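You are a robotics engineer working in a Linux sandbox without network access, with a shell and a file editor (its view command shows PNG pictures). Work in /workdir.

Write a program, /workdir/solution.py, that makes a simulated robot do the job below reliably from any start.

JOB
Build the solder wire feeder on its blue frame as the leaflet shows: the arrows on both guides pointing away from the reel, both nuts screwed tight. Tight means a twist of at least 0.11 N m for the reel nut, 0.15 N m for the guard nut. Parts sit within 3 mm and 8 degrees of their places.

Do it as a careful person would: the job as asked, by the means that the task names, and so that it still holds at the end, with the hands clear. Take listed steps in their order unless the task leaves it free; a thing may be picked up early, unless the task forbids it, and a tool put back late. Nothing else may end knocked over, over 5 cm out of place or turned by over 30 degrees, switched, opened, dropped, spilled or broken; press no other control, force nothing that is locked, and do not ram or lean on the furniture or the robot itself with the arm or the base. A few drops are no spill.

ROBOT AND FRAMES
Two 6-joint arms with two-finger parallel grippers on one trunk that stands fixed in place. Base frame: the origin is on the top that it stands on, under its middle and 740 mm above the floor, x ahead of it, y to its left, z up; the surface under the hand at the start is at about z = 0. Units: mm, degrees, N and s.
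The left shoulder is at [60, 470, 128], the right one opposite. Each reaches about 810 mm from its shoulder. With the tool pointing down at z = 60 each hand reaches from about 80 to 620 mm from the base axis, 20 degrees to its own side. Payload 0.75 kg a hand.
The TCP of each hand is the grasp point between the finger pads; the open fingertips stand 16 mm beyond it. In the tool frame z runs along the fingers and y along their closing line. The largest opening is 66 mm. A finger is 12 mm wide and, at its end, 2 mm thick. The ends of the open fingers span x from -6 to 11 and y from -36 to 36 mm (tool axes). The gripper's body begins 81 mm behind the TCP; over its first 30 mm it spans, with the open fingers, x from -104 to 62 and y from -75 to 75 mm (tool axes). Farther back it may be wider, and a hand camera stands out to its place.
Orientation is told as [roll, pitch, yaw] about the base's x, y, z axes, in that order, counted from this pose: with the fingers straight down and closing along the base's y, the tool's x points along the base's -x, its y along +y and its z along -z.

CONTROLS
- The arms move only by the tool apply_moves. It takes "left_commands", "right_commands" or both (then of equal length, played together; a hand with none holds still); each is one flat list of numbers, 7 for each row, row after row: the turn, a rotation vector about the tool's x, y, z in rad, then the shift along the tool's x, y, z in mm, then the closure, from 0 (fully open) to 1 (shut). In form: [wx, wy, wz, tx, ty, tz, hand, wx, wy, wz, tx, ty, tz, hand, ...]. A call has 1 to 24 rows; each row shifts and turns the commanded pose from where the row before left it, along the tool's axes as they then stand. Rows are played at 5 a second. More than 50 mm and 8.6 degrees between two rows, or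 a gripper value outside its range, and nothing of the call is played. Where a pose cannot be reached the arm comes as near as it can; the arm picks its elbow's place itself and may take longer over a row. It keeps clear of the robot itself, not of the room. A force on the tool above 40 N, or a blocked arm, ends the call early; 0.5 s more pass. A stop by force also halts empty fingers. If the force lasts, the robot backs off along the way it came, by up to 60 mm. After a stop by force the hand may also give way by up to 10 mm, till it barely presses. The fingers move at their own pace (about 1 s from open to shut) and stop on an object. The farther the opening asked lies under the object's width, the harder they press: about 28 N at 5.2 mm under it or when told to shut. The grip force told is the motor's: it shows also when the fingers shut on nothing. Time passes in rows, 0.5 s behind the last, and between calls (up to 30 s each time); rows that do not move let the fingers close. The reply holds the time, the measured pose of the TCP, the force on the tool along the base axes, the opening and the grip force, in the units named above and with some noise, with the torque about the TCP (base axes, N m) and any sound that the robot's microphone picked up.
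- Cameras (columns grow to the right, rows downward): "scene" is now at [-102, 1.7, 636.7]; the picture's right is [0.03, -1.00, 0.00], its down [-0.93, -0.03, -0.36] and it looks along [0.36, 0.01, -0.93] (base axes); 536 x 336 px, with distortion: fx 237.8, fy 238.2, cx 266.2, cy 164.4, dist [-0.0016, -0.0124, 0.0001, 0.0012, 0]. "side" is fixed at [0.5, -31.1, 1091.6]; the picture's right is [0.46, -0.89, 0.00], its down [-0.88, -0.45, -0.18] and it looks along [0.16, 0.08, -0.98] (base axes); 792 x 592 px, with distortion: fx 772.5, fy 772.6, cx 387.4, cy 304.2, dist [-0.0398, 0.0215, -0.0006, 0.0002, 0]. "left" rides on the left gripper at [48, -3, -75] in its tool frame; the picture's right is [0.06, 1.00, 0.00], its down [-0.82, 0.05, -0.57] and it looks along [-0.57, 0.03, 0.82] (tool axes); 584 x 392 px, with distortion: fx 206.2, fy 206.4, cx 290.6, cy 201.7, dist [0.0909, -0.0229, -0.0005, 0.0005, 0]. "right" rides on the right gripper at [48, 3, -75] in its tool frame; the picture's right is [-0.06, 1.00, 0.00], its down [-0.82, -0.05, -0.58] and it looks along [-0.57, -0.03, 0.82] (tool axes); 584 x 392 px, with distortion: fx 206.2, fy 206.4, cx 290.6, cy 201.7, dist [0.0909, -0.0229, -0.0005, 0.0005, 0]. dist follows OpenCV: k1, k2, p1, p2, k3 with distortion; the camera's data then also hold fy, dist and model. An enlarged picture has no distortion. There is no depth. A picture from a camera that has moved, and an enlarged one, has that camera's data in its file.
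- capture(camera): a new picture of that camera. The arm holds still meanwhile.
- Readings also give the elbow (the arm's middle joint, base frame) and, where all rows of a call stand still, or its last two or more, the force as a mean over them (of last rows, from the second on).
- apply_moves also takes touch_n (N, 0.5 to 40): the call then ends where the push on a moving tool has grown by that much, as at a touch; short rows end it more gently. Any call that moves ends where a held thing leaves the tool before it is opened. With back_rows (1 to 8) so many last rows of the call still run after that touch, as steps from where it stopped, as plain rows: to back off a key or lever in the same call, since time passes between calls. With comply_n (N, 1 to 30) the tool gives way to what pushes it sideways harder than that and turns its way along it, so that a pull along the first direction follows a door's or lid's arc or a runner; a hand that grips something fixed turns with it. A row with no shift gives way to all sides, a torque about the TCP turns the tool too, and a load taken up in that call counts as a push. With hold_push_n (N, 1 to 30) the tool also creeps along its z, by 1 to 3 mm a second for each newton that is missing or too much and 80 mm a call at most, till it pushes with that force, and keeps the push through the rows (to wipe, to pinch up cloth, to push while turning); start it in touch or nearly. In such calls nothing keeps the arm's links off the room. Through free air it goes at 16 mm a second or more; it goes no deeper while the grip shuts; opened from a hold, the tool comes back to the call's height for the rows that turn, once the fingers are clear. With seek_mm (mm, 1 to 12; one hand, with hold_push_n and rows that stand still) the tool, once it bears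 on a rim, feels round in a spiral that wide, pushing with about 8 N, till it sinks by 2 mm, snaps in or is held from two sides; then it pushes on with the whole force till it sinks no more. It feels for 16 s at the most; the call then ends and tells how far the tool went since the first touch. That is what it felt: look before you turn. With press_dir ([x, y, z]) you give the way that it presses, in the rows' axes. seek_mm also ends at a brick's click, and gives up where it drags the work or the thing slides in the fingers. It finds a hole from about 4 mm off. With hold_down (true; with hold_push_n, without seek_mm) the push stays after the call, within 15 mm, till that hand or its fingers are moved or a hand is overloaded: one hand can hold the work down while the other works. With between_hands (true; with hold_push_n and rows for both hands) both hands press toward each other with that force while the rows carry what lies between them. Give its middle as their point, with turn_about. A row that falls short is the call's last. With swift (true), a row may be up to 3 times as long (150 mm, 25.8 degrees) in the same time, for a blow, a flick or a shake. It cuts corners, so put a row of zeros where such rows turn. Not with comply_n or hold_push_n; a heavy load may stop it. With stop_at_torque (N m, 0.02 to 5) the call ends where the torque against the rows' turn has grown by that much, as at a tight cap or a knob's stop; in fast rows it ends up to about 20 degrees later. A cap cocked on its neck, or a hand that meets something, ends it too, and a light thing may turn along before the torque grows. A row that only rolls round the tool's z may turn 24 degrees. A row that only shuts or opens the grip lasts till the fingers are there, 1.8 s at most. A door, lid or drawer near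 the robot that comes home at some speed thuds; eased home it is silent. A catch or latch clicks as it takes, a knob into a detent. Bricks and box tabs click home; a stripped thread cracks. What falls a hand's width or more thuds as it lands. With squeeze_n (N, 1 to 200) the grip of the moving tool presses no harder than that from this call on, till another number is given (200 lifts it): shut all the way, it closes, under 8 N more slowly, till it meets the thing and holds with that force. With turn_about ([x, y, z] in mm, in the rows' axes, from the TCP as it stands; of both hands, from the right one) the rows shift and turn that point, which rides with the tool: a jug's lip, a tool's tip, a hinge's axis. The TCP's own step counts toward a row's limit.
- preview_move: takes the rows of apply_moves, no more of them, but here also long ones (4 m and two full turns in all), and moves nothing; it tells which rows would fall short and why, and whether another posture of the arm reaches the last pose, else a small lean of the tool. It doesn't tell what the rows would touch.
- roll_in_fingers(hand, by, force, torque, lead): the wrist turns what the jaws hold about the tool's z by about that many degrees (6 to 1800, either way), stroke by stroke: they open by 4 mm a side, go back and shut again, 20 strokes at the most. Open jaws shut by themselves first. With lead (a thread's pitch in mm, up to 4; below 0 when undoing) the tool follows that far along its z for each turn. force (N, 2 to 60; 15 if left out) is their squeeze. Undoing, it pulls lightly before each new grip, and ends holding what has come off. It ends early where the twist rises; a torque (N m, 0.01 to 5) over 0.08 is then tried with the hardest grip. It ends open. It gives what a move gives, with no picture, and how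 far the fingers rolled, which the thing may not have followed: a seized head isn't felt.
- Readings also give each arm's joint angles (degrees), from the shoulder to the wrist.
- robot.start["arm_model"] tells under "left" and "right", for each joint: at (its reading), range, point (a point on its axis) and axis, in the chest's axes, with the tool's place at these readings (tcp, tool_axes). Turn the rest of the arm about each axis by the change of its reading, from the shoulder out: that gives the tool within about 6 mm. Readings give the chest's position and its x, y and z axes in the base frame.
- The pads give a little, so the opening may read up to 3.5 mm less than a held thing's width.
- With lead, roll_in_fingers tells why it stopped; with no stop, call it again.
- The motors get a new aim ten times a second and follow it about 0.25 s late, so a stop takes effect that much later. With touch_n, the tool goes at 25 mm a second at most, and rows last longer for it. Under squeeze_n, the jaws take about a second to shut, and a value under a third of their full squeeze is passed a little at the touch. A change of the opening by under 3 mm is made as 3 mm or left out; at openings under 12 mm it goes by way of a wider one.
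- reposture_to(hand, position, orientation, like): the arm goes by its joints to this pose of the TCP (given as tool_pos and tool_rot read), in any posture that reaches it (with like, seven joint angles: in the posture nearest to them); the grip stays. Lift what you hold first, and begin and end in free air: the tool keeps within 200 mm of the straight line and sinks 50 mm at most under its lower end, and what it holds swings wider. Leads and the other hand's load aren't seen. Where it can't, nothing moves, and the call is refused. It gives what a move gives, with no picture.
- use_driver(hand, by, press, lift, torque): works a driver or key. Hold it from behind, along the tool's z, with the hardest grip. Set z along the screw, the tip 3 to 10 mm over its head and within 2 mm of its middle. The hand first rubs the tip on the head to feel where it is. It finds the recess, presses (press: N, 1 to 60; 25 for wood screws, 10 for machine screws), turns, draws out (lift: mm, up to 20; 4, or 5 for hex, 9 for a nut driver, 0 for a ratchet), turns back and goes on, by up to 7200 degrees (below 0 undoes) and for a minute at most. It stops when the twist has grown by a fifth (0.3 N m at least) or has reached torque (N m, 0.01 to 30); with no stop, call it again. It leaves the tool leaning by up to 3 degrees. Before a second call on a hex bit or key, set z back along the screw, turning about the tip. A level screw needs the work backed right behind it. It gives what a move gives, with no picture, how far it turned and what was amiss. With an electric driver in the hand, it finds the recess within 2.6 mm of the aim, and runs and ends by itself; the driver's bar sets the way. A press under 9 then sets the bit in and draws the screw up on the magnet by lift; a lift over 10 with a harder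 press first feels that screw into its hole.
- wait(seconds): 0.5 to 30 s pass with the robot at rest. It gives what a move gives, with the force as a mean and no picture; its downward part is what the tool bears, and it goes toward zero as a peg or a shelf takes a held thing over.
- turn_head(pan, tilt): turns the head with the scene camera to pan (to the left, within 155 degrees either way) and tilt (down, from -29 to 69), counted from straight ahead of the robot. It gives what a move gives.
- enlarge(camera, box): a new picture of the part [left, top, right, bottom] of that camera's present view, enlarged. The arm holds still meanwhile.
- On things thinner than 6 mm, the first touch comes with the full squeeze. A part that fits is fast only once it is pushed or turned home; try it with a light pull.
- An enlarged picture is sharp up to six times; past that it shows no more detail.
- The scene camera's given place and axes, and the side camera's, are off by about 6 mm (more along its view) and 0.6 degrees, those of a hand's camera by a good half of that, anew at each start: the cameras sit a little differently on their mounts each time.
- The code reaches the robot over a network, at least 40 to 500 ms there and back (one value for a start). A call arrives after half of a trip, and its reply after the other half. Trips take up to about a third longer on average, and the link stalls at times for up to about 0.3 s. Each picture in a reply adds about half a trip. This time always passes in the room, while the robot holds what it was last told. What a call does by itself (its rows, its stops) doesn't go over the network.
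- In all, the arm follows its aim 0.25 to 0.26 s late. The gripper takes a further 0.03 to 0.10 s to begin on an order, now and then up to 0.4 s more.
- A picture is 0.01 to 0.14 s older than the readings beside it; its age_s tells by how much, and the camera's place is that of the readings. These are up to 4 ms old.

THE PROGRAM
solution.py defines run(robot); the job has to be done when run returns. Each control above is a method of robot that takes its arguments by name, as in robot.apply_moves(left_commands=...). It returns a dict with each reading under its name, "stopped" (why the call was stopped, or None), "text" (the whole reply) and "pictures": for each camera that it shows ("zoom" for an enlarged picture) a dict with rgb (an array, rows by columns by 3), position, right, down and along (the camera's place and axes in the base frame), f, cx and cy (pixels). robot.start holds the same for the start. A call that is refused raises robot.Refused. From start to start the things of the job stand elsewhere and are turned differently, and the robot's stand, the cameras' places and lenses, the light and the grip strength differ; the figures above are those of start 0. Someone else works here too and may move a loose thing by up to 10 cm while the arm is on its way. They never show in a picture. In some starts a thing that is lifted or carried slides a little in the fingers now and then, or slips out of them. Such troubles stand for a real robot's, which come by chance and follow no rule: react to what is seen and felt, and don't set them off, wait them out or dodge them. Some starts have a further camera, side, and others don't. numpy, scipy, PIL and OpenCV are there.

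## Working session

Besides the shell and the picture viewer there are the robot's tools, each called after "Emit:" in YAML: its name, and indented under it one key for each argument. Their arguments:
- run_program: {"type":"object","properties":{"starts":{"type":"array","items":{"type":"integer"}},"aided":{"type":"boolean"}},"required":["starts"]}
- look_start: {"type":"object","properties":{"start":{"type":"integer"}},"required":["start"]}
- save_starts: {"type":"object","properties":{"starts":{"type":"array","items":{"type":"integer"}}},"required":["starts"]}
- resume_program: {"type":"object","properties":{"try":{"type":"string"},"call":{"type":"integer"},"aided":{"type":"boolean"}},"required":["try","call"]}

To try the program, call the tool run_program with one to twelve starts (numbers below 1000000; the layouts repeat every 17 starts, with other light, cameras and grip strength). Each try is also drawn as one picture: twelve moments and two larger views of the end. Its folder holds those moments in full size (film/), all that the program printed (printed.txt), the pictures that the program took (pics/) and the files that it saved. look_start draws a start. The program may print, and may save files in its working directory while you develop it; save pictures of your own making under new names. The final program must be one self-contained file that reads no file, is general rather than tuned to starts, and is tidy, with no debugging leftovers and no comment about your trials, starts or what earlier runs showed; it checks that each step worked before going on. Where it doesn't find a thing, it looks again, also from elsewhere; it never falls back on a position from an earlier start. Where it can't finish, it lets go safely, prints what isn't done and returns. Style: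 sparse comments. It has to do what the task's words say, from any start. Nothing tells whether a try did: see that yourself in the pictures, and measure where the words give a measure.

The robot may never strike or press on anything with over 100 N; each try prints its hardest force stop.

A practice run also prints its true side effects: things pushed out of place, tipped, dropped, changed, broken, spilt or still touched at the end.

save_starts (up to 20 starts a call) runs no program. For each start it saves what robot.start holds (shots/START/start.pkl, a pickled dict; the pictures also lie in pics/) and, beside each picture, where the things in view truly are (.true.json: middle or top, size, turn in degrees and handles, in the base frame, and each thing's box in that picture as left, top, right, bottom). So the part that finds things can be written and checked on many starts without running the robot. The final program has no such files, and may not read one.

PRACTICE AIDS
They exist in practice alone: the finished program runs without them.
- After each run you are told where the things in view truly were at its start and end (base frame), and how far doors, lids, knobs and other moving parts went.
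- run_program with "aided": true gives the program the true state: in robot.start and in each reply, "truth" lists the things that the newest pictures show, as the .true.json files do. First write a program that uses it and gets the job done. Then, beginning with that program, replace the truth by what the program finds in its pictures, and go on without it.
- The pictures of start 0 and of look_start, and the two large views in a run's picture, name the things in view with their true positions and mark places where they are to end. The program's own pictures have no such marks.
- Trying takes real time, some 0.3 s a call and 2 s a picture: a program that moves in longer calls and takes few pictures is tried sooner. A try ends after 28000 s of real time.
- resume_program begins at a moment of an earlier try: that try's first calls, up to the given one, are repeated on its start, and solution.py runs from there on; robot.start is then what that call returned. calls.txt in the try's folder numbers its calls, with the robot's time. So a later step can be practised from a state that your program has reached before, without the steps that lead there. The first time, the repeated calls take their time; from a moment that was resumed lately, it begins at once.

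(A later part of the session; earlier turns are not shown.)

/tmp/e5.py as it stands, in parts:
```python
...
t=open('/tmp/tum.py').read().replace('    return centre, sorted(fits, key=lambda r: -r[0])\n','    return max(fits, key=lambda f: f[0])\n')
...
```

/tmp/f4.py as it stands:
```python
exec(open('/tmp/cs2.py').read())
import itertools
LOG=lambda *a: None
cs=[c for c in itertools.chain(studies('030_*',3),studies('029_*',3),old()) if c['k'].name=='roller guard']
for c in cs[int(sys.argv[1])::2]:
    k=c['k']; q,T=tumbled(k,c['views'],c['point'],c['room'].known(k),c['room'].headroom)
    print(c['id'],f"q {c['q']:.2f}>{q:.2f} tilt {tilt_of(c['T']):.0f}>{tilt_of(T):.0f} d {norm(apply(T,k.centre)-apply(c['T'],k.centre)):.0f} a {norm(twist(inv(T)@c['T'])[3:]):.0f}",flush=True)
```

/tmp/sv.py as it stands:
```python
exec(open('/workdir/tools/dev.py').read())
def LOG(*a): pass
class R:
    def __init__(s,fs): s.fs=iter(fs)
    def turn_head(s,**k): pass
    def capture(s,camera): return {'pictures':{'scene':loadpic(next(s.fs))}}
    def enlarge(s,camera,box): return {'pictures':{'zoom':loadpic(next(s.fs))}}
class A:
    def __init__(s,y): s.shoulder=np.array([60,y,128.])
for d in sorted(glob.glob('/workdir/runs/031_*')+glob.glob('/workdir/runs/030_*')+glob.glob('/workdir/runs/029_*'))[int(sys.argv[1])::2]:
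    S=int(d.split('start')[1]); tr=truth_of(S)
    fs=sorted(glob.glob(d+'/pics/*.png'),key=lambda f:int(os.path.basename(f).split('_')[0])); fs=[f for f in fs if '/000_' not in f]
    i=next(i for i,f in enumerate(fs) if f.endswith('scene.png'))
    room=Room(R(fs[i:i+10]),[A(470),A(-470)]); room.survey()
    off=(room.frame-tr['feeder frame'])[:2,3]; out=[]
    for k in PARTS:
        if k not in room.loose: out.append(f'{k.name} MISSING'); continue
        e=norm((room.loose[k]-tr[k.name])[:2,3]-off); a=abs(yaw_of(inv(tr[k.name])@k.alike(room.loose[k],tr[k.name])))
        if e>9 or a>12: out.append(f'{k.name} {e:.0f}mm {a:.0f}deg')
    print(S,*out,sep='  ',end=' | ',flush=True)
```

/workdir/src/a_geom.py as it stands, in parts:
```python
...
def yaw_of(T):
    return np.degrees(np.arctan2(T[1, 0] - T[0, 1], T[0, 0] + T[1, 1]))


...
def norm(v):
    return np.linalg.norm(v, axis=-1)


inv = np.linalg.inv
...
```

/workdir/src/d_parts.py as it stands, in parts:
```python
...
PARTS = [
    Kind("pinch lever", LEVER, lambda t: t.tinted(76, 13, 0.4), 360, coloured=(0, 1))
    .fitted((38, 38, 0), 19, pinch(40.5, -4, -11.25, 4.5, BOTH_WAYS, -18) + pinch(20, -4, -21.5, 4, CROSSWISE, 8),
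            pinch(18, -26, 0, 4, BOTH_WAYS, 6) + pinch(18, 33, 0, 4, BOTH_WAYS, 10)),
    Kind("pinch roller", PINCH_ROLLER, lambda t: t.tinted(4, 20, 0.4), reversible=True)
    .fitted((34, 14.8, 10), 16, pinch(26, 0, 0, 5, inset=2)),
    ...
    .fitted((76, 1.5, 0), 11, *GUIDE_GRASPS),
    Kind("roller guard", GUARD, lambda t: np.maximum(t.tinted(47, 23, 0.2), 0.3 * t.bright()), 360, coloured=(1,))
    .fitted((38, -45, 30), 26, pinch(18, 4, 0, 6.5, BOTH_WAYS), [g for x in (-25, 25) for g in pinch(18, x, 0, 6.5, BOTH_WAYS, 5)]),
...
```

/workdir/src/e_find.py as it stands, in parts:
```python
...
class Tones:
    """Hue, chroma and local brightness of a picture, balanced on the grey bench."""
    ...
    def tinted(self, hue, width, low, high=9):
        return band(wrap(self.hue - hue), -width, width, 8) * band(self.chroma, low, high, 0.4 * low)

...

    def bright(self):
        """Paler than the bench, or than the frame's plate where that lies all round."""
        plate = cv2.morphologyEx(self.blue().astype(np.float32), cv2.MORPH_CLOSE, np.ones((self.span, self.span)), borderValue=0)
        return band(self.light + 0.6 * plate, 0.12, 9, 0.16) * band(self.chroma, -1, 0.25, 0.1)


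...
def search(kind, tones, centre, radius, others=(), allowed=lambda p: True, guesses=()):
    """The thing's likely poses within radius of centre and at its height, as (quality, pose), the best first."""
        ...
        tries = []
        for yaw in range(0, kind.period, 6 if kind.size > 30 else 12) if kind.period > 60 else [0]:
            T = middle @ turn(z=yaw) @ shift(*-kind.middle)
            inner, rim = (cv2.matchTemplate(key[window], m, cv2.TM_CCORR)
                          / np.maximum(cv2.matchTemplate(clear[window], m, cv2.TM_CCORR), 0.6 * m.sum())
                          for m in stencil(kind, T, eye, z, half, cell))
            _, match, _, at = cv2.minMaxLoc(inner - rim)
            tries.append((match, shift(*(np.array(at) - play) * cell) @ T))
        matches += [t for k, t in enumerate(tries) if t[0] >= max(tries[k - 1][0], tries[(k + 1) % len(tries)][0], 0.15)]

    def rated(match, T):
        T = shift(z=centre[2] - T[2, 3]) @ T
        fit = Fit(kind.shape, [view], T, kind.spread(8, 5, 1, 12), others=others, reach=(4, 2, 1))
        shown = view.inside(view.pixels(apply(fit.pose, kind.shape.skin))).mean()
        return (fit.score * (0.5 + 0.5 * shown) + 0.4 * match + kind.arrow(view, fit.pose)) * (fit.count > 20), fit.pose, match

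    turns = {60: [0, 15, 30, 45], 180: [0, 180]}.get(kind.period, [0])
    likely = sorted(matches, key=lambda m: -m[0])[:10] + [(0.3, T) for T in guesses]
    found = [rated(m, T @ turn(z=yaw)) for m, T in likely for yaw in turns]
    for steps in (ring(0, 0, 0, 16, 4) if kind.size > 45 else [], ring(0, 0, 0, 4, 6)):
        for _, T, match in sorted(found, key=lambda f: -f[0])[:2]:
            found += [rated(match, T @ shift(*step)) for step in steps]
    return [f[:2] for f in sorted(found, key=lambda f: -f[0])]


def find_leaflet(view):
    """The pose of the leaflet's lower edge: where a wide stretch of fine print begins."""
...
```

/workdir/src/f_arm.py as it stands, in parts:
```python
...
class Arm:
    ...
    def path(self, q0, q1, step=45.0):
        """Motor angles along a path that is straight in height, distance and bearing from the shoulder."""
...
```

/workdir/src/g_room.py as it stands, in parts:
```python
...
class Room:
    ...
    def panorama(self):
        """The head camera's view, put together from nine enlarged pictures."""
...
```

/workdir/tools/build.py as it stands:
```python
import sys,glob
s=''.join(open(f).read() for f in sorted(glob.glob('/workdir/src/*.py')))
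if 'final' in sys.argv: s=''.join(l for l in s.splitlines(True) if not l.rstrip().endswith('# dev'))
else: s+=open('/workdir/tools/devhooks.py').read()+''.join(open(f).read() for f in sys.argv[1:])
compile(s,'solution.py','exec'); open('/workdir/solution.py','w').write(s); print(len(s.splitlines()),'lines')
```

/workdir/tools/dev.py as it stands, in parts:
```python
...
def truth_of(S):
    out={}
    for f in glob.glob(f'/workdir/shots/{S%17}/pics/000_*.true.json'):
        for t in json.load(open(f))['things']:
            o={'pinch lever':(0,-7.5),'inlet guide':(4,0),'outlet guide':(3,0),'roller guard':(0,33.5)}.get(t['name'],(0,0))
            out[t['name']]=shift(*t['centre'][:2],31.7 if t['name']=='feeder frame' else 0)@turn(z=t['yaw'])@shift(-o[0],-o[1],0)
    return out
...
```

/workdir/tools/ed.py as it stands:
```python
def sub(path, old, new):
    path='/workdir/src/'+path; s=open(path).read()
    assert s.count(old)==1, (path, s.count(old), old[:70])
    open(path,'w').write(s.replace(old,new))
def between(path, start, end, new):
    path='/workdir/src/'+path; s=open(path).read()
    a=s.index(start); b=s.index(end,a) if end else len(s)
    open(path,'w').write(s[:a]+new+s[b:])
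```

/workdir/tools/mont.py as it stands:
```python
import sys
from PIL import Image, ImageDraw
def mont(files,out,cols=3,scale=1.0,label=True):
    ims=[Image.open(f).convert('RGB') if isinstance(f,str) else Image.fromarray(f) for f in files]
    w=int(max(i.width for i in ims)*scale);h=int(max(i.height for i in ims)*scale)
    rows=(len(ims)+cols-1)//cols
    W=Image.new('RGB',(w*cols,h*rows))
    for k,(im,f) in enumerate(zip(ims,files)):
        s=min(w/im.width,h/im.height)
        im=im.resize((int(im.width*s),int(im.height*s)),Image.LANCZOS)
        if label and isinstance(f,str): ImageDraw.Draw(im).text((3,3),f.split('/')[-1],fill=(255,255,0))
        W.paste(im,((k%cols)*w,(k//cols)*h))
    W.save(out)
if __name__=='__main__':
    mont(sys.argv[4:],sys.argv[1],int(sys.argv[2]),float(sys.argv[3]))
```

View /tmp/m.png

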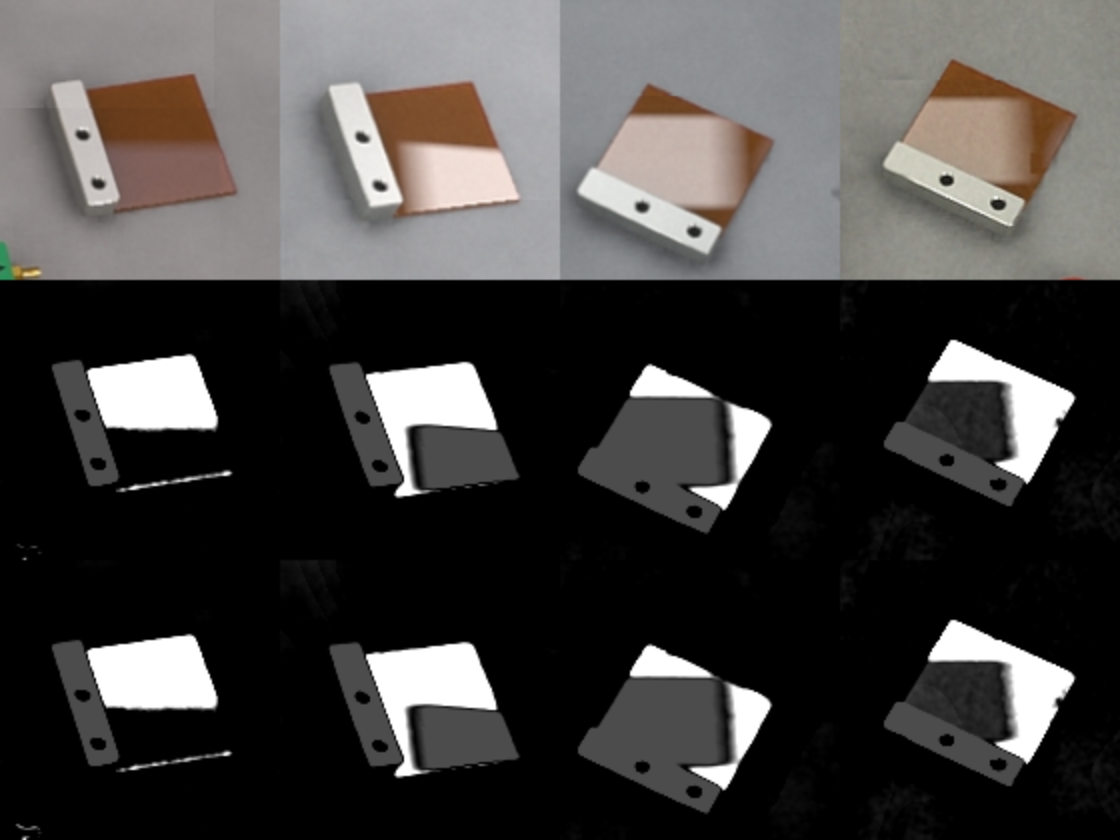

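```bash
cd /workdir; cat > /tmp/e4.py <<'E'
import sys; sys.path.insert(0,'/workdir/tools')
from ed import *
sub('e_find.py','''        matches += [t for k, t in enumerate(tries) if t[0] >= max(tries[k - 1][0], tries[(k + 1) % len(tries)][0], 0.15)]
''','''        tops = [t for k, t in enumerate(tries) if t[0] >= max(tries[k - 1][0], tries[(k + 1) % len(tries)][0], 0.15)]
        matches += sorted(tops, key=lambda m: -m[0])[:4]
''')
sub('e_find.py','''sorted(matches, key=lambda m: -m[0])[:10] +''','''sorted(matches, key=lambda m: -m[0])[:16 if kind.period > 180 else 10] +''')
sub('e_find.py','''    def bright(self):
''','''    def amber(self):
        """The guard's glossy plate, which looks pink where it mirrors a light."""
        return np.maximum(self.tinted(47, 23, 0.2), 0.8 * self.tinted(25, 32, 0.12, 0.45))

    def bright(self):
''')
sub('d_parts.py','np.maximum(t.tinted(47, 23, 0.2), 0.3 * t.bright())','np.maximum(t.amber(), 0.3 * t.bright())')
E
python3 /tmp/e4.py; cat > /tmp/sv3.py <<'E'
exec(open('/tmp/sv.py').read().split('for d in sorted')[0])
k=PARTS[5]
for d in sorted(glob.glob('/workdir/runs/031_*')+glob.glob('/workdir/runs/030_*')+glob.glob('/workdir/runs/029_*')+glob.glob('/workdir/runs/027_*'))[int(sys.argv[1])::2]:
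    S=int(d.split('start')[1]); tr=truth_of(S)
    fs=sorted(glob.glob(d+'/pics/*.png'),key=lambda f:int(os.path.basename(f).split('_')[0])); fs=[f for f in fs if '/000_' not in f]
    i=next(i for i,f in enumerate(fs) if f.endswith('scene.png'))
    room=Room(R(fs[i:i+10]),[A(470),A(-470)]); v=room.panorama(); t=Tones(v); T=tr[k.name]
    m,L=find_leaflet(v); room.leaflet=L if m>0.08 else None
    f=search(k,t,np.array([250.,0,0]),720,(),room.on_bench)
    ok=[norm((X-T)[:2,3])<25 and abs(yaw_of(inv(T)@X))<12 for q,X in f]
    print(f"{S}:{max([q for (q,X),o in zip(f,ok) if o],default=0):.2f}/{max([q for (q,X),o in zip(f,ok) if not o],default=0):.2f}",end='  ',flush=True)
E
(python3 /tmp/sv3.py 0 > /tmp/o0 2>&1 &  python3 /tmp/sv3.py 1 > /tmp/o1 2>&1; wait); cat /tmp/o0; echo; cat /tmp/o1; echo; (python3 /tmp/f4.py 0 > /tmp/p0 2>&1 &  python3 /tmp/f4.py 1 > /tmp/p1 2>&1; wait); cat /tmp/p0 /tmp/p1
```

```text
34:1.05/0.64  39:1.14/0.77  43:1.01/0.69  45:1.11/0.74  47:0.89/0.58  49:1.04/0.60  51:0.99/0.68  53:1.08/0.67  55:1.02/0.61  57:1.09/0.74  59:1.16/0.82  61:1.03/0.63  63:1.08/0.68  65:1.06/0.72  67:1.15/0.77  69:1.06/0.68  71:1.10/0.67  73:0.99/0.69  75:0.99/0.62  77:1.00/0.64  79:1.08/0.73  81:0.97/0.66  83:1.00/0.58  85:1.09/0.69  
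38:1.09/0.66  41:1.00/0.62  44:1.04/0.59  46:1.05/0.64  48:1.05/0.71  50:1.06/0.74  52:1.06/0.67  54:1.08/0.68  56:1.06/0.74  58:0.91/0.60  60:0.99/0.67  62:1.05/0.76  64:0.82/0.46  66:0.94/0.63  68:1.06/0.72  70:1.06/0.63  72:1.06/0.63  74:1.05/0.75  76:1.11/0.81  78:0.99/0.60  80:1.07/0.62  82:1.02/0.63  84:1.12/0.72  86:1.07/0.67  
66.510 q 0.96>0.97 tilt 19>19 d 0 a 0
66.530 q -0.54>0.13 tilt 0>158 d 37 a 160
66.558 q 0.93>0.98 tilt 17>17 d 0 a 0
69.563 q 0.42>0.35 tilt 161>171 d 8 a 18
69.583 q 0.77>0.72 tilt 7>7 d 0 a 0
72.406 q 0.81>0.91 tilt 48>48 d 1 a 1
73.746 q 0.82>0.91 tilt 1>1 d 0 a 0
74.515 q 0.92>0.94 tilt 1>1 d 0 a 0
59.625 q 1.02>1.04 tilt 1>1 d 0 a 0
62.540 q 1.06>1.07 tilt 0>1 d 0 a 0
11.2 q 9.00>1.02 tilt 1>1 d 0 a 0
66.519 q 0.14>0.15 tilt 180>179 d 3 a 1
66.543 q 0.94>0.98 tilt 18>18 d 0 a 0
68.563 q 1.03>1.07 tilt 0>0 d 0 a 0
69.573 q 0.49>0.77 tilt 165>7 d 19 a 172
69.593 q 0.80>0.75 tilt 7>7 d 0 a 0
72.444 q 1.03>1.06 tilt 0>0 d 0 a 0
73.774 q 0.80>0.91 tilt 0>0 d 0 a 0
53.497 q 1.03>1.04 tilt 0>0 d 0 a 0
61.516 q 0.99>0.98 tilt 0>0 d 0 a 0
1.3 q 9.00>0.17 tilt 135>93 d 41 a 146
2.0 q 9.00>0.97 tilt 22>22 d 0 a 0
```

```bash
cd /workdir; python3 tools/build.py final; python3 tools/lint.py | grep -v "unused local\|in top"; python3 /tmp/smoke.py 2>&1 | tail -3; (python3 /tmp/sv.py 0 > /tmp/o0 2>&1 &  python3 /tmp/sv.py 1 > /tmp/o1 2>&1; wait); cat /tmp/o0 /tmp/o1 | grep -o "[a-z ]*MISSING\|Traceback" | sort | uniq -c; rm -rf src_bak7; cp -r src src_bak7; cp solution.py /tmp/final_032.py
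```

```text
1884 lines
unused globals ['run']
unknown attrs ['Refused', '_replace', 'apply_moves', 'arm', 'capture', 'enlarge', 'equations', 'final', 'pick', 'preview_move', 'reposture_to', 'simplices', 'start', 'turn_head', 'volume', 'width', 'x']
unused defs/attrs ['run']
long lines []
sweep [-158.  152.] -128
[]
/workdir/runs/024_start6/pics/469_right.png [(np.float64(1.09), array([ 403., -250.,   -2.])), (np.float64(1.09), array([ 403., -250.,   -2.]))] 0.6871140003204346
```

```bash
cd /workdir; cmp solution.py /tmp/final_032.py && echo same; ls runs | tail -3
```

```text
same
031_start84
031_start85
031_start86
```

Emit:
run_program:
  starts: [84,87,88,89,90,91,92,93,94,95,96,97]

```text
start 84: the program ran to its end; ended at 1223 s after 849 calls; force stops 0; side effects: none; picture: runs/035_start84/film.png
truly, at the start (base frame, mm): feeder frame middle [174.0, 138.0, 46.0], turned -159.0 degrees; cork brake disc middle [144.0, 2.0, 6.0], turned 144.0 degrees; wire reel middle [246.0, 354.0, 18.0], turned 72.0 degrees; pinch lever middle [300.0, 467.0, 13.0], turned -38.0 degrees; drive roller middle [302.0, 12.0, 8.0], turned 22.0 degrees; pinch roller middle [380.0, 173.0, 8.0], turned -14.0 degrees; inlet guide middle [207.0, -113.0, 14.0], turned -179.0 degrees; outlet guide middle [363.0, -43.0, 14.0], turned -143.0 degrees; roller guard middle [387.0, -169.0, 7.0], turned 170.0 degrees; reel nut middle [254.0, 270.0, 10.0], turned -112.0 degrees; guard nut middle [152.0, -218.0, 10.0], turned 85.0 degrees; leaflet middle [579.0, 28.0, 133.0], turned -92.0 degrees; terminal block middle [619.0, -298.0, 13.0], turned -95.0 degrees; terminal block middle [622.0, -371.0, 13.0], turned -85.0 degrees
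truly, at the end (base frame, mm): feeder frame middle [174.0, 139.0, 46.0], turned -160.0 degrees; cork brake disc middle [243.0, 141.0, 38.0], turned 163.0 degrees; wire reel middle [243.0, 141.0, 61.0], turned 122.0 degrees; pinch lever middle [149.0, 97.0, 45.0], turned -160.0 degrees; drive roller middle [138.0, 137.0, 50.0], turned 20.0 degrees; pinch roller middle [148.0, 113.0, 50.0], turned 5.0 degrees; inlet guide middle [179.0, 138.0, 46.0], turned -160.0 degrees; outlet guide middle [100.0, 109.0, 46.0], turned -159.0 degrees; roller guard middle [134.0, 136.0, 69.0], turned -160.0 degrees; reel nut middle [243.0, 141.0, 89.0], turned -61.0 degrees; guard nut middle [126.0, 169.0, 85.0], turned -65.0 degrees
The feeder is built.

start 87: the program ran to its end; ended at 905 s after 833 calls; force stops 0; side effects: none; picture: runs/035_start87/film.png
truly, at the start (base frame, mm): feeder frame middle [246.0, 39.0, 46.0], turned 3.0 degrees; cork brake disc middle [211.0, 292.0, 6.0], turned -97.0 degrees; wire reel middle [162.0, 162.0, 18.0], turned -127.0 degrees; pinch lever middle [202.0, 444.0, 13.0], turned 118.0 degrees; drive roller middle [219.0, -186.0, 8.0], turned -143.0 degrees; pinch roller middle [125.0, -58.0, 8.0], turned 104.0 degrees; inlet guide middle [69.0, -257.0, 14.0], turned -42.0 degrees; outlet guide middle [296.0, 276.0, 14.0], turned -27.0 degrees; roller guard middle [325.0, -99.0, 7.0], turned -66.0 degrees; reel nut middle [358.0, 252.0, 10.0], turned 75.0 degrees; guard nut middle [40.0, -196.0, 10.0], turned 24.0 degrees; corner bracket middle [518.0, 504.0, 22.0], turned -92.0 degrees; corner bracket middle [517.0, 558.0, 22.0], turned -89.0 degrees; spare bracket bin middle [540.0, 560.0, 35.0], turned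 -88.0 degrees; corner bracket middle [563.0, 510.0, 22.0], turned -85.0 degrees; corner bracket middle [517.0, 610.0, 22.0], turned -93.0 degrees
truly, at the end (base frame, mm): feeder frame middle [246.0, 39.0, 46.0], turned 3.0 degrees; cork brake disc middle [179.0, 58.0, 38.0], turned 129.0 degrees; wire reel middle [179.0, 57.0, 61.0], turned 160.0 degrees; pinch lever middle [282.0, 71.0, 45.0], turned 2.0 degrees; drive roller middle [280.0, 29.0, 50.0], turned -116.0 degrees; pinch roller middle [279.0, 56.0, 50.0], turned 114.0 degrees; inlet guide middle [240.0, 41.0, 46.0], turned 3.0 degrees; outlet guide middle [325.0, 45.0, 46.0], turned 3.0 degrees; roller guard middle [284.0, 29.0, 69.0], turned 3.0 degrees; reel nut middle [179.0, 58.0, 89.0], turned -162.0 degrees; guard nut middle [282.0, -4.0, 85.0], turned -67.0 degrees; corner bracket middle [518.0, 504.0, 22.0], turned -92.0 degrees; corner bracket middle [517.0, 558.0, 22.0], turned -89.0 degrees; corner bracket middle [517.0, 610.0, 22.0], turned -93.0 degrees; spare bracket bin middle [540.0, 560.0, 35.0], turned -88.0 degrees
Trying again: the pinch lever is not where it was
The feeder is built.

start 88: the program ran to its end; ended at 1487 s after 1112 calls; force stops 0; side effects: none; picture: runs/035_start88/film.png
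truly, at the start (base frame, mm): feeder frame middle [310.0, -78.0, 46.0], turned -149.0 degrees; cork brake disc middle [201.0, 192.0, 6.0], turned 56.0 degrees; wire reel middle [291.0, 222.0, 18.0], turned 39.0 degrees; pinch lever middle [397.0, 289.0, 13.0], turned -126.0 degrees; drive roller middle [132.0, -342.0, 8.0], turned -80.0 degrees; pinch roller middle [381.0, -221.0, 8.0], turned 172.0 degrees; inlet guide middle [302.0, -343.0, 14.0], turned -89.0 degrees; outlet guide middle [114.0, -239.0, 14.0], turned 56.0 degrees; roller guard middle [422.0, -361.0, 7.0], turned 173.0 degrees; reel nut middle [88.0, 335.0, 10.0], turned 153.0 degrees; guard nut middle [246.0, -226.0, 10.0], turned -122.0 degrees; corner bracket middle [567.0, 458.0, 22.0], turned -89.0 degrees; corner bracket middle [567.0, 510.0, 22.0], turned -93.0 degrees; corner bracket middle [568.0, 404.0, 22.0], turned -92.0 degrees; spare bracket bin middle [590.0, 460.0, 35.0], turned -88.0 degrees; corner bracket middle [610.0, 462.0, 22.0], turned -85.0 degrees
truly, at the end (base frame, mm): feeder frame middle [332.0, -104.0, 46.0], turned -144.0 degrees; cork brake disc middle [398.0, -83.0, 38.0], turned -72.0 degrees; wire reel middle [398.0, -83.0, 61.0], turned -76.0 degrees; pinch lever middle [319.0, -151.0, 45.0], turned -144.0 degrees; drive roller middle [298.0, -115.0, 50.0], turned -24.0 degrees; pinch roller middle [313.0, -136.0, 50.0], turned -123.0 degrees; inlet guide middle [337.0, -103.0, 46.0], turned -144.0 degrees; outlet guide middle [269.0, -153.0, 46.0], turned -143.0 degrees; roller guard middle [295.0, -118.0, 69.0], turned -144.0 degrees; reel nut middle [398.0, -83.0, 89.0], turned -111.0 degrees; guard nut middle [278.0, -88.0, 85.0], turned -41.0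 degrees
Trying again: the right arm does not get to its place
Trying again: the right arm does not get to its place
The feeder is built.

start 89: the program ran to its end; ended at 943 s after 762 calls; force stops 0; side effects: none; picture: runs/035_start89/film.png
truly, at the start (base frame, mm): feeder frame middle [223.0, 63.0, 46.0], turned -88.0 degrees; cork brake disc middle [292.0, 290.0, 6.0], turned -116.0 degrees; wire reel middle [201.0, 221.0, 18.0], turned -24.0 degrees; pinch lever middle [373.0, 376.0, 13.0], turned 170.0 degrees; drive roller middle [356.0, -43.0, 8.0], turned -6.0 degrees; pinch roller middle [194.0, -189.0, 8.0], turned 84.0 degrees; inlet guide middle [269.0, 202.0, 14.0], turned -170.0 degrees; outlet guide middle [228.0, -116.0, 14.0], turned -12.0 degrees; roller guard middle [309.0, -196.0, 7.0], turned -80.0 degrees; reel nut middle [410.0, 177.0, 10.0], turned 13.0 degrees; guard nut middle [329.0, 24.0, 10.0], turned 139.0 degrees; leaflet middle [557.0, 106.0, 133.0], turned -94.0 degrees; terminal block middle [619.0, -298.0, 13.0], turned -95.0 degrees; terminal block middle [622.0, -371.0, 13.0], turned -85.0 degrees
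truly, at the end (base frame, mm): feeder frame middle [221.0, 64.0, 46.0], turned -89.0 degrees; cork brake disc middle [241.0, 130.0, 38.0], turned -11.0 degrees; wire reel middle [242.0, 130.0, 61.0], turned 112.0 degrees; pinch lever middle [253.0, 26.0, 45.0], turned -89.0 degrees; drive roller middle [211.0, 30.0, 50.0], turned 90.0 degrees; pinch roller middle [237.0, 30.0, 50.0], turned -5.0 degrees; inlet guide middle [223.0, 69.0, 46.0], turned -89.0 degrees; outlet guide middle [225.0, -16.0, 46.0], turned -89.0 degrees; roller guard middle [210.0, 25.0, 69.0], turned -89.0 degrees; reel nut middle [241.0, 130.0, 89.0], turned -121.0 degrees; guard nut middle [177.0, 29.0, 85.0], turned 61.0 degrees
Trying again: the inlet guide is not where it was
The feeder is built.

start 90: the program ran to its end; ended at 1159 s after 993 calls; force stops 0; side effects: none; picture: runs/035_start90/film.png
truly, at the start (base frame, mm): feeder frame middle [181.0, 89.0, 46.0], turned 57.0 degrees; cork brake disc middle [365.0, 52.0, 6.0], turned -67.0 degrees; wire reel middle [326.0, 262.0, 18.0], turned 31.0 degrees; pinch lever middle [128.0, 334.0, 13.0], turned 172.0 degrees; drive roller middle [285.0, -227.0, 8.0], turned 145.0 degrees; pinch roller middle [313.0, -76.0, 8.0], turned -6.0 degrees; inlet guide middle [325.0, 160.0, 14.0], turned -65.0 degrees; outlet guide middle [422.0, -241.0, 14.0], turned 12.0 degrees; roller guard middle [181.0, -194.0, 7.0], turned 118.0 degrees; reel nut middle [307.0, 409.0, 10.0], turned 88.0 degrees; guard nut middle [397.0, -103.0, 10.0], turned 36.0 degrees; leaflet middle [563.0, 29.0, 133.0], turned -93.0 degrees; terminal block middle [619.0, -298.0, 13.0], turned -95.0 degrees; terminal block middle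 [622.0, -371.0, 13.0], turned -85.0 degrees
truly, at the end (base frame, mm): feeder frame middle [181.0, 90.0, 46.0], turned 57.0 degrees; cork brake disc middle [126.0, 46.0, 38.0], turned -160.0 degrees; wire reel middle [126.0, 46.0, 61.0], turned -62.0 degrees; pinch lever middle [176.0, 138.0, 45.0], turned 57.0 degrees; drive roller middle [209.0, 112.0, 50.0], turned 177.0 degrees; pinch roller middle [186.0, 126.0, 50.0], turned -22.0 degrees; inlet guide middle [176.0, 87.0, 46.0], turned 57.0 degrees; outlet guide middle [223.0, 157.0, 46.0], turned 57.0 degrees; roller guard middle [211.0, 115.0, 69.0], turned 57.0 degrees; reel nut middle [126.0, 47.0, 89.0], turned -4.0 degrees; guard nut middle [237.0, 94.0, 85.0], turned 47.0 degrees
The feeder is built.

start 91: the program ran to its end; ended at 1148 s after 907 calls; force stops 0; side effects: none; picture: runs/035_start91/film.png
truly, at the start (base frame, mm): feeder frame middle [240.0, 59.0, 46.0], turned 90.0 degrees; cork brake disc middle [235.0, 348.0, 6.0], turned -158.0 degrees; wire reel middle [209.0, 253.0, 18.0], turned 100.0 degrees; pinch lever middle [378.0, 394.0, 13.0], turned 57.0 degrees; drive roller middle [51.0, -223.0, 8.0], turned -89.0 degrees; pinch roller middle [299.0, -227.0, 8.0], turned 170.0 degrees; inlet guide middle [352.0, 121.0, 14.0], turned 109.0 degrees; outlet guide middle [215.0, -155.0, 14.0], turned 175.0 degrees; roller guard middle [421.0, -269.0, 7.0], turned -119.0 degrees; reel nut middle [141.0, 59.0, 10.0], turned -21.0 degrees; guard nut middle [346.0, -158.0, 10.0], turned 161.0 degrees; leaflet middle [575.0, 78.0, 133.0], turned -88.0 degrees; terminal block middle [619.0, -348.0, 13.0], turned -95.0 degrees
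truly, at the end (base frame, mm): feeder frame middle [238.0, 61.0, 46.0], turned 89.0 degrees; cork brake disc middle [215.0, -4.0, 38.0], turned 169.0 degrees; wire reel middle [215.0, -5.0, 61.0], turned 99.0 degrees; pinch lever middle [209.0, 99.0, 45.0], turned 88.0 degrees; drive roller middle [250.0, 95.0, 50.0], turned 29.0 degrees; pinch roller middle [224.0, 95.0, 50.0], turned 164.0 degrees; inlet guide middle [237.0, 56.0, 46.0], turned 89.0 degrees; outlet guide middle [238.0, 141.0, 46.0], turned 89.0 degrees; roller guard middle [251.0, 99.0, 69.0], turned 89.0 degrees; reel nut middle [215.0, -5.0, 89.0], turned -127.0 degrees; guard nut middle [284.0, 94.0, 85.0], turned -71.0 degrees
The feeder is built.

start 92: the program ran to its end; ended at 998 s after 918 calls; force stops 0; side effects: none; picture: runs/035_start92/film.png
truly, at the start (base frame, mm): feeder frame middle [280.0, -31.0, 46.0], turned 85.0 degrees; cork brake disc middle [78.0, 299.0, 6.0], turned 142.0 degrees; wire reel middle [91.0, 51.0, 18.0], turned 3.0 degrees; pinch lever middle [377.0, 320.0, 13.0], turned 59.0 degrees; drive roller middle [120.0, -172.0, 8.0], turned 111.0 degrees; pinch roller middle [139.0, -71.0, 8.0], turned -16.0 degrees; inlet guide middle [265.0, 129.0, 14.0], turned 104.0 degrees; outlet guide middle [292.0, -238.0, 14.0], turned -33.0 degrees; roller guard middle [362.0, -356.0, 7.0], turned -172.0 degrees; reel nut middle [178.0, 185.0, 10.0], turned 32.0 degrees; guard nut middle [197.0, -250.0, 10.0], turned 84.0 degrees; leaflet middle [485.0, 8.0, 133.0], turned -94.0 degrees; terminal block middle [569.0, -398.0, 13.0], turned -95.0 degrees; terminal block middle [572.0, -471.0, 13.0], turned -85.0 degrees; terminal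 block middle [567.0, -539.0, 13.0], turned -91.0 degrees
truly, at the end (base frame, mm): feeder frame middle [279.0, -32.0, 46.0], turned 84.0 degrees; cork brake disc middle [250.0, -95.0, 38.0], turned 92.0 degrees; wire reel middle [250.0, -95.0, 61.0], turned 12.0 degrees; pinch lever middle [253.0, 9.0, 45.0], turned 84.0 degrees; drive roller middle [294.0, 0.0, 50.0], turned 143.0 degrees; pinch roller middle [268.0, 4.0, 50.0], turned 38.0 degrees; inlet guide middle [276.0, -37.0, 46.0], turned 83.0 degrees; outlet guide middle [286.0, 47.0, 46.0], turned 84.0 degrees; roller guard middle [295.0, 4.0, 69.0], turned 84.0 degrees; reel nut middle [250.0, -95.0, 89.0], turned 11.0 degrees; guard nut middle [328.0, -3.0, 85.0], turned 45.0 degrees; corner bracket middle [517.0, 458.0, 22.0], turned -89.0 degrees; corner bracket middle [517.0, 510.0, 22.0], turned -93.0 degrees; corner bracket middle [518.0, 404.0, 22.0], turned -92.0 degrees; spare bracket bin middle [540.0, 460.0, 35.0], turned -88.0 degrees; corner bracket middle [560.0, 462.0, 22.0], turned -85.0 degrees
Trying again: the roller guard slipped out of the fingers
Trying again: the roller guard is not where it was
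The feeder is built.

start 93: the program ran to its end; ended at 1226 s after 960 calls; force stops 0; side effects: none; picture: runs/035_start93/film.png
truly, at the start (base frame, mm): feeder frame middle [223.0, 86.0, 46.0], turned 71.0 degrees; cork brake disc middle [18.0, 296.0, 6.0], turned -83.0 degrees; wire reel middle [369.0, 234.0, 18.0], turned -103.0 degrees; pinch lever middle [214.0, 529.0, 13.0], turned 154.0 degrees; drive roller middle [299.0, -161.0, 8.0], turned 89.0 degrees; pinch roller middle [387.0, -47.0, 8.0], turned 26.0 degrees; inlet guide middle [324.0, -262.0, 14.0], turned -140.0 degrees; outlet guide middle [103.0, -122.0, 14.0], turned 120.0 degrees; roller guard middle [434.0, -196.0, 7.0], turned -20.0 degrees; reel nut middle [254.0, 300.0, 10.0], turned -56.0 degrees; guard nut middle [44.0, -243.0, 10.0], turned 46.0 degrees; leaflet middle [569.0, 137.0, 133.0], turned -94.0 degrees; terminal block middle [619.0, -298.0, 13.0], turned -95.0 degrees
truly, at the end (base frame, mm): feeder frame middle [222.0, 86.0, 46.0], turned 71.0 degrees; cork brake disc middle [180.0, 31.0, 38.0], turned -101.0 degrees; wire reel middle [180.0, 31.0, 61.0], turned -137.0 degrees; pinch lever middle [206.0, 132.0, 45.0], turned 71.0 degrees; drive roller middle [244.0, 115.0, 50.0], turned -109.0 degrees; pinch roller middle [219.0, 123.0, 50.0], turned 72.0 degrees; inlet guide middle [219.0, 82.0, 46.0], turned 71.0 degrees; outlet guide middle [246.0, 162.0, 46.0], turned 71.0 degrees; roller guard middle [246.0, 118.0, 69.0], turned 71.0 degrees; reel nut middle [180.0, 31.0, 89.0], turned -165.0 degrees; guard nut middle [276.0, 104.0, 85.0], turned 35.0 degrees
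Trying again: the pinch roller is not where it was
The feeder is built.

start 94: the program ran to its end; ended at 1252 s after 859 calls; force stops 0; side effects: none; picture: runs/035_start94/film.png
truly, at the start (base frame, mm): feeder frame middle [172.0, -13.0, 46.0], turned 2.0 degrees; cork brake disc middle [375.0, -6.0, 6.0], turned -163.0 degrees; wire reel middle [298.0, 190.0, 18.0], turned -75.0 degrees; pinch lever middle [191.0, 131.0, 13.0], turned 105.0 degrees; drive roller middle [278.0, -330.0, 8.0], turned -47.0 degrees; pinch roller middle [343.0, -173.0, 8.0], turned 86.0 degrees; inlet guide middle [408.0, 87.0, 14.0], turned 149.0 degrees; outlet guide middle [58.0, -189.0, 14.0], turned 92.0 degrees; roller guard middle [257.0, -178.0, 7.0], turned -177.0 degrees; reel nut middle [207.0, 316.0, 10.0], turned -159.0 degrees; guard nut middle [226.0, -376.0, 10.0], turned -109.0 degrees; leaflet middle [555.0, -39.0, 133.0], turned -91.0 degrees; terminal block middle [619.0, -398.0, 13.0], turned -95.0 degrees; terminal block middle [622.0, -471.0, 13.0], turned -85.0 degrees; terminal block middle [617.0, -539.0, 13.0], turned -91.0 degrees
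truly, at the end (base frame, mm): feeder frame middle [172.0, -12.0, 46.0], turned 1.0 degrees; cork brake disc middle [105.0, 9.0, 38.0], turned -116.0 degrees; wire reel middle [106.0, 9.0, 61.0], turned -72.0 degrees; pinch lever middle [210.0, 19.0, 45.0], turned 1.0 degrees; drive roller middle [206.0, -22.0, 50.0], turned 1.0 degrees; pinch roller middle [206.0, 4.0, 50.0], turned 177.0 degrees; inlet guide middle [167.0, -10.0, 46.0], turned 1.0 degrees; outlet guide middle [252.0, -9.0, 46.0], turned 1.0 degrees; roller guard middle [210.0, -23.0, 69.0], turned 1.0 degrees; reel nut middle [106.0, 9.0, 89.0], turned 77.0 degrees; guard nut middle [207.0, -56.0, 85.0], turned 179.0 degrees; corner bracket middle [567.0, 458.0, 22.0], turned -89.0 degrees; corner bracket middle [567.0, 510.0, 22.0], turned -93.0 degrees; corner bracket middle [568.0, 404.0, 22.0], turned -92.0 degrees
Trying again: the pinch lever has slid in the fingers
Trying again: the pinch lever slipped out of the fingers
Trying again: the pinch lever has turned in the fingers
Trying again: the pinch lever slipped out of the fingers
The feeder is built.

start 95: the program ran to its end; ended at 924 s after 766 calls; force stops 0; side effects: none; picture: runs/035_start95/film.png
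truly, at the start (base frame, mm): feeder frame middle [193.0, 83.0, 46.0], turned 166.0 degrees; cork brake disc middle [378.0, 88.0, 6.0], turned 17.0 degrees; wire reel middle [389.0, 278.0, 18.0], turned 125.0 degrees; pinch lever middle [206.0, 428.0, 13.0], turned 102.0 degrees; drive roller middle [374.0, 192.0, 8.0], turned 4.0 degrees; pinch roller middle [328.0, -86.0, 8.0], turned 175.0 degrees; inlet guide middle [262.0, -93.0, 14.0], turned -75.0 degrees; outlet guide middle [197.0, -43.0, 14.0], turned -127.0 degrees; roller guard middle [323.0, -228.0, 7.0], turned -137.0 degrees; reel nut middle [224.0, 243.0, 10.0], turned -100.0 degrees; guard nut middle [404.0, 1.0, 10.0], turned -153.0 degrees; leaflet middle [565.0, 135.0, 133.0], turned -86.0 degrees; terminal block middle [619.0, -298.0, 13.0], turned -95.0 degrees
truly, at the end (base frame, mm): feeder frame middle [192.0, 87.0, 46.0], turned 164.0 degrees; cork brake disc middle [250.0, 48.0, 38.0], turned 1.0 degrees; wire reel middle [250.0, 48.0, 61.0], turned 155.0 degrees; pinch lever middle [148.0, 68.0, 45.0], turned 164.0 degrees; drive roller middle [163.0, 107.0, 50.0], turned -16.0 degrees; pinch roller middle [156.0, 81.0, 50.0], turned -125.0 degrees; inlet guide middle [197.0, 84.0, 46.0], turned 164.0 degrees; outlet guide middle [115.0, 106.0, 46.0], turned 164.0 degrees; roller guard middle [159.0, 109.0, 69.0], turned 164.0 degrees; reel nut middle [250.0, 48.0, 89.0], turned -114.0 degrees; guard nut middle [172.0, 140.0, 85.0], turned 177.0 degrees; corner bracket middle [568.0, 504.0, 22.0], turned -92.0 degrees
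Trying again: the guard nut is not where it was
The feeder is built.

start 96: the program ran to its end; ended at 973 s after 742 calls; force stops 0; side effects: none; picture: runs/035_start96/film.png
truly, at the start (base frame, mm): feeder frame middle [199.0, 65.0, 46.0], turned -99.0 degrees; cork brake disc middle [367.0, 302.0, 6.0], turned 164.0 degrees; wire reel middle [133.0, 247.0, 18.0], turned 125.0 degrees; pinch lever middle [265.0, 389.0, 13.0], turned 47.0 degrees; drive roller middle [258.0, -158.0, 8.0], turned 148.0 degrees; pinch roller middle [250.0, -287.0, 8.0], turned 77.0 degrees; inlet guide middle [31.0, -235.0, 14.0], turned 45.0 degrees; outlet guide middle [205.0, -199.0, 14.0], turned 97.0 degrees; roller guard middle [391.0, -287.0, 7.0], turned 119.0 degrees; reel nut middle [340.0, 214.0, 10.0], turned -158.0 degrees; guard nut middle [41.0, -162.0, 10.0], turned -81.0 degrees; leaflet middle [546.0, 16.0, 133.0], turned -79.0 degrees; terminal block middle [619.0, -398.0, 13.0], turned -95.0 degrees; terminal block middle [622.0, -471.0, 13.0], turned -85.0 degrees; terminal block middle [617.0, -539.0, 13.0], turned -91.0 degrees
truly, at the end (base frame, mm): feeder frame middle [199.0, 66.0, 46.0], turned -99.0 degrees; cork brake disc middle [231.0, 128.0, 38.0], turned -144.0 degrees; wire reel middle [231.0, 127.0, 61.0], turned -95.0 degrees; pinch lever middle [223.0, 23.0, 45.0], turned -99.0 degrees; drive roller middle [182.0, 34.0, 50.0], turned -99.0 degrees; pinch roller middle [208.0, 30.0, 50.0], turned -24.0 degrees; inlet guide middle [201.0, 70.0, 46.0], turned -99.0 degrees; outlet guide middle [188.0, -13.0, 46.0], turned -99.0 degrees; roller guard middle [181.0, 30.0, 69.0], turned -99.0 degrees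; reel nut middle [231.0, 127.0, 89.0], turned -153.0 degrees; guard nut middle [149.0, 39.0, 85.0], turned -115.0 degrees
Trying again: the pinch roller is not where it was
The feeder is built.

start 97: the program ran to its end; ended at 1130 s after 845 calls; force stops 0; side effects: none; picture: runs/035_start97/film.png
truly, at the start (base frame, mm): feeder frame middle [233.0, 133.0, 46.0], turned -92.0 degrees; cork brake disc middle [305.0, 318.0, 6.0], turned 70.0 degrees; wire reel middle [267.0, -52.0, 18.0], turned -93.0 degrees; pinch lever middle [84.0, 118.0, 13.0], turned 62.0 degrees; drive roller middle [133.0, -113.0, 8.0], turned 52.0 degrees; pinch roller middle [326.0, 199.0, 8.0], turned -3.0 degrees; inlet guide middle [347.0, -177.0, 14.0], turned -66.0 degrees; outlet guide middle [394.0, -100.0, 14.0], turned 117.0 degrees; roller guard middle [388.0, -258.0, 7.0], turned -104.0 degrees; reel nut middle [207.0, 422.0, 10.0], turned 173.0 degrees; guard nut middle [221.0, -224.0, 10.0], turned -21.0 degrees; leaflet middle [554.0, 87.0, 133.0], turned -85.0 degrees; terminal block middle [619.0, -298.0, 13.0], turned -95.0 degrees; terminal block middle [622.0, -371.0, 13.0], turned -85.0 degrees; terminal block middle [617.0, -439.0, 13.0], turned -91.0 degrees
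truly, at the end (base frame, mm): feeder frame middle [232.0, 134.0, 46.0], turned -92.0 degrees; wire reel middle [256.0, 199.0, 61.0], turned -48.0 degrees; pinch lever middle [261.0, 95.0, 45.0], turned -92.0 degrees; drive roller middle [219.0, 100.0, 50.0], turned -32.0 degrees; pinch roller middle [246.0, 99.0, 50.0], turned 117.0 degrees; inlet guide middle [234.0, 139.0, 46.0], turned -92.0 degrees; outlet guide middle [231.0, 54.0, 46.0], turned -92.0 degrees; roller guard middle [219.0, 96.0, 69.0], turned -92.0 degrees; reel nut middle [256.0, 199.0, 89.0], turned -110.0 degrees; guard nut middle [186.0, 101.0, 85.0], turned -133.0 degrees; corner bracket middle [568.0, 504.0, 22.0], turned -92.0 degrees
Trying again: the drive roller lies otherwise than was thought
The feeder is built.
```

```bash
cd /workdir; ls runs/035_start88/film; awk '{printf "%s:%s:%s ", $1,$2,substr($4,1,3)} ' runs/035_start88/calls.txt | head -c 300; echo; ls runs/035_start88/pics | grep "scene.png" | tr '\n' ' '; grep -n turn_head runs/035_start88/calls.txt | cut -d: -f2 | tr '\n' ';'
```

```text
00_0s.png
01_62s.png
02_122s.png
03_208s.png
04_296s.png
05_454s.png
06_717s.png
07_808s.png
08_961s.png
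09_1119s.png
10_1269s.png
11_1487s.png
1:0.9:rep 2:1.9:rep 3:3.4:app 4:4.3:rep 5:5.3:app 6:6.2:rep 7:7.5:tur 8:7.6:cap 9:7.8:enl 10:8.1:enl 11:8.3:enl 12:8.5:enl 13:8.7:enl 14:9.0:enl 15:9.2:enl 16:9.4:enl 17:9.6:enl 18:26.6:cap 19:30.5:app 20:31.4:app 21:31.5:cap 22:33.4:app 23:34.2:app 24:34.4:cap 25:37.0:app 26:37.9:app 27:38.0:cap 28
000_scene.png 009_scene.png 074_scene.png 1034_scene.png 113_scene.png 172_scene.png 226_scene.png 259_scene.png 319_scene.png 521_scene.png 573_scene.png 624_scene.png 674_scene.png 798_scene.png 833_scene.png 902_scene.png 937_scene.png 997_scene.png 7 7.5 s turn_head;61 95.4 s turn_head;96 146.5 s turn_head;150 209.5 s turn_head;201 261.3 s turn_head;232 295.6 s turn_head;289 359.1 s turn_head;478 757.9 s turn_head;529 807.8 s turn_head;579 860.8 s turn_head;629 905.1 s turn_head;750 1082.6 s turn_head;785 1118.7 s turn_head;853 1181.7 s turn_head;888 1216.0 s turn_head;948 1269.1 s turn_head;985 1305.7 s turn_head;
```

View /workdir/runs/035_start88/film.png

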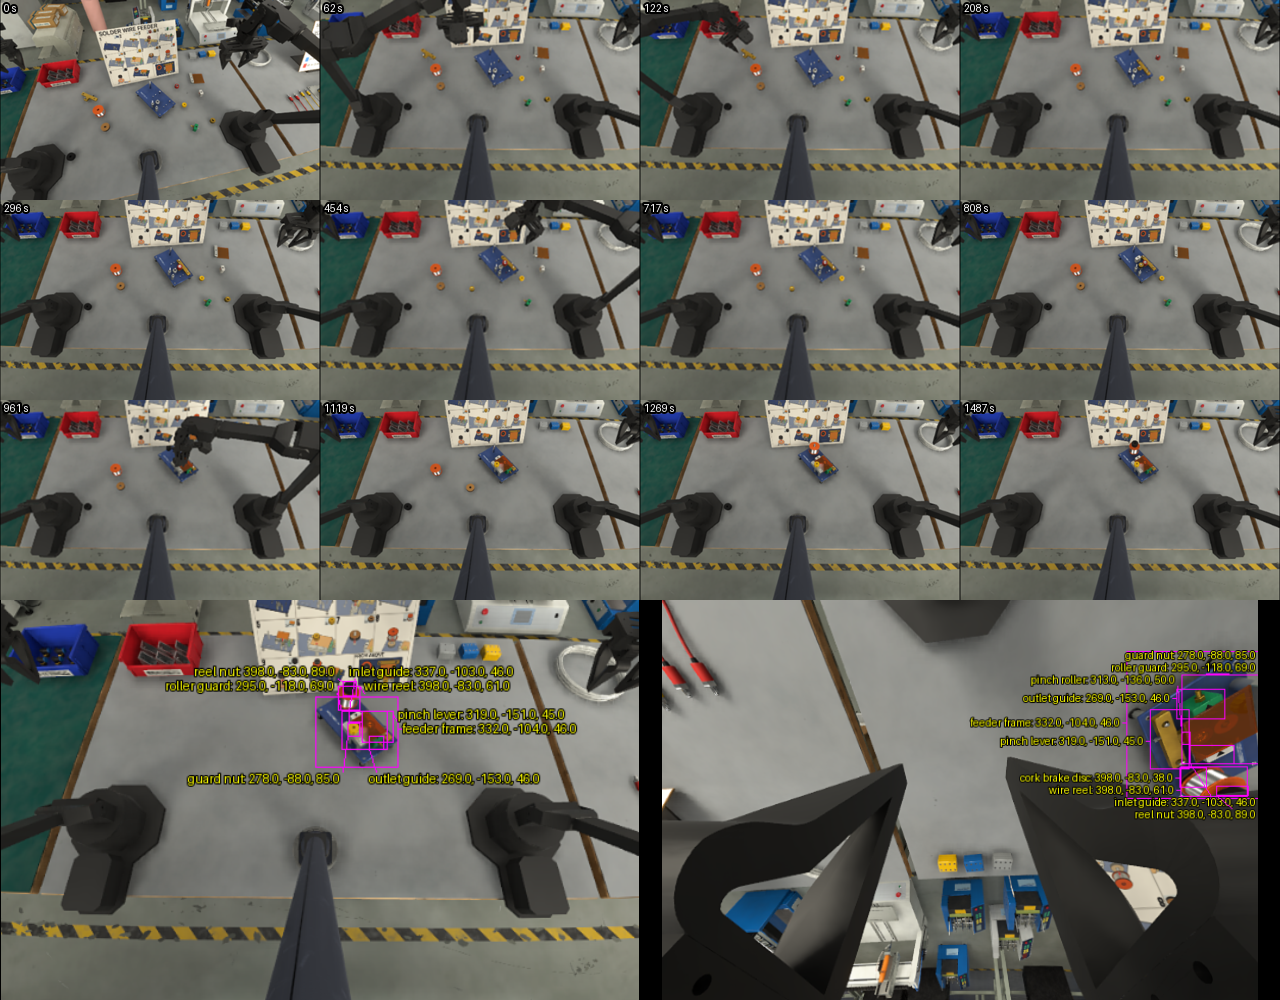

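```bash
cd /workdir; sed -n 241,292p runs/035_start88/calls.txt | awk '{printf "%s:%s:%s ", $1,$2,substr($4,1,3)}'; echo; P=runs/035_start88/pics; F=$(ls $P/*.png | awk -F/ '{split($NF,a,"_"); if (a[1]+0>=269 && a[1]+0<319) print}'); echo $F | wc -w; python3 tools/mont.py /tmp/m.png 4 0.8 $F
```

```text
241:297.5:enl 242:297.8:enl 243:309.3:pre 244:309.5:pre 245:312.4:app 246:312.5:cap 247:313.9:app 248:314.8:app 249:315.6:app 250:316.5:app 251:317.3:app 252:317.5:enl 253:319.2:app 254:320.0:app 255:320.9:app 256:321.7:app 257:321.9:enl 258:323.2:app 259:324.0:app 260:324.9:app 261:325.7:app 262:326.6:app 263:327.8:app 264:328.7:app 265:329.6:app 266:329.7:enl 267:333.5:app 268:333.6:enl 269:333.9:cap 270:335.1:app 271:336.2:app 272:337.2:app 273:338.3:app 274:339.2:app 275:341.7:app 276:342.6:app 277:343.4:app 278:343.6:enl 279:344.6:app 280:345.4:app 281:346.5:app 282:347.5:app 283:348.6:app 284:349.4:app 285:350.9:app 286:352.0:app 287:356.9:app 288:357.9:rep 289:359.1:tur 290:359.2:cap 291:359.4:enl 292:359.7:enl 
7
```

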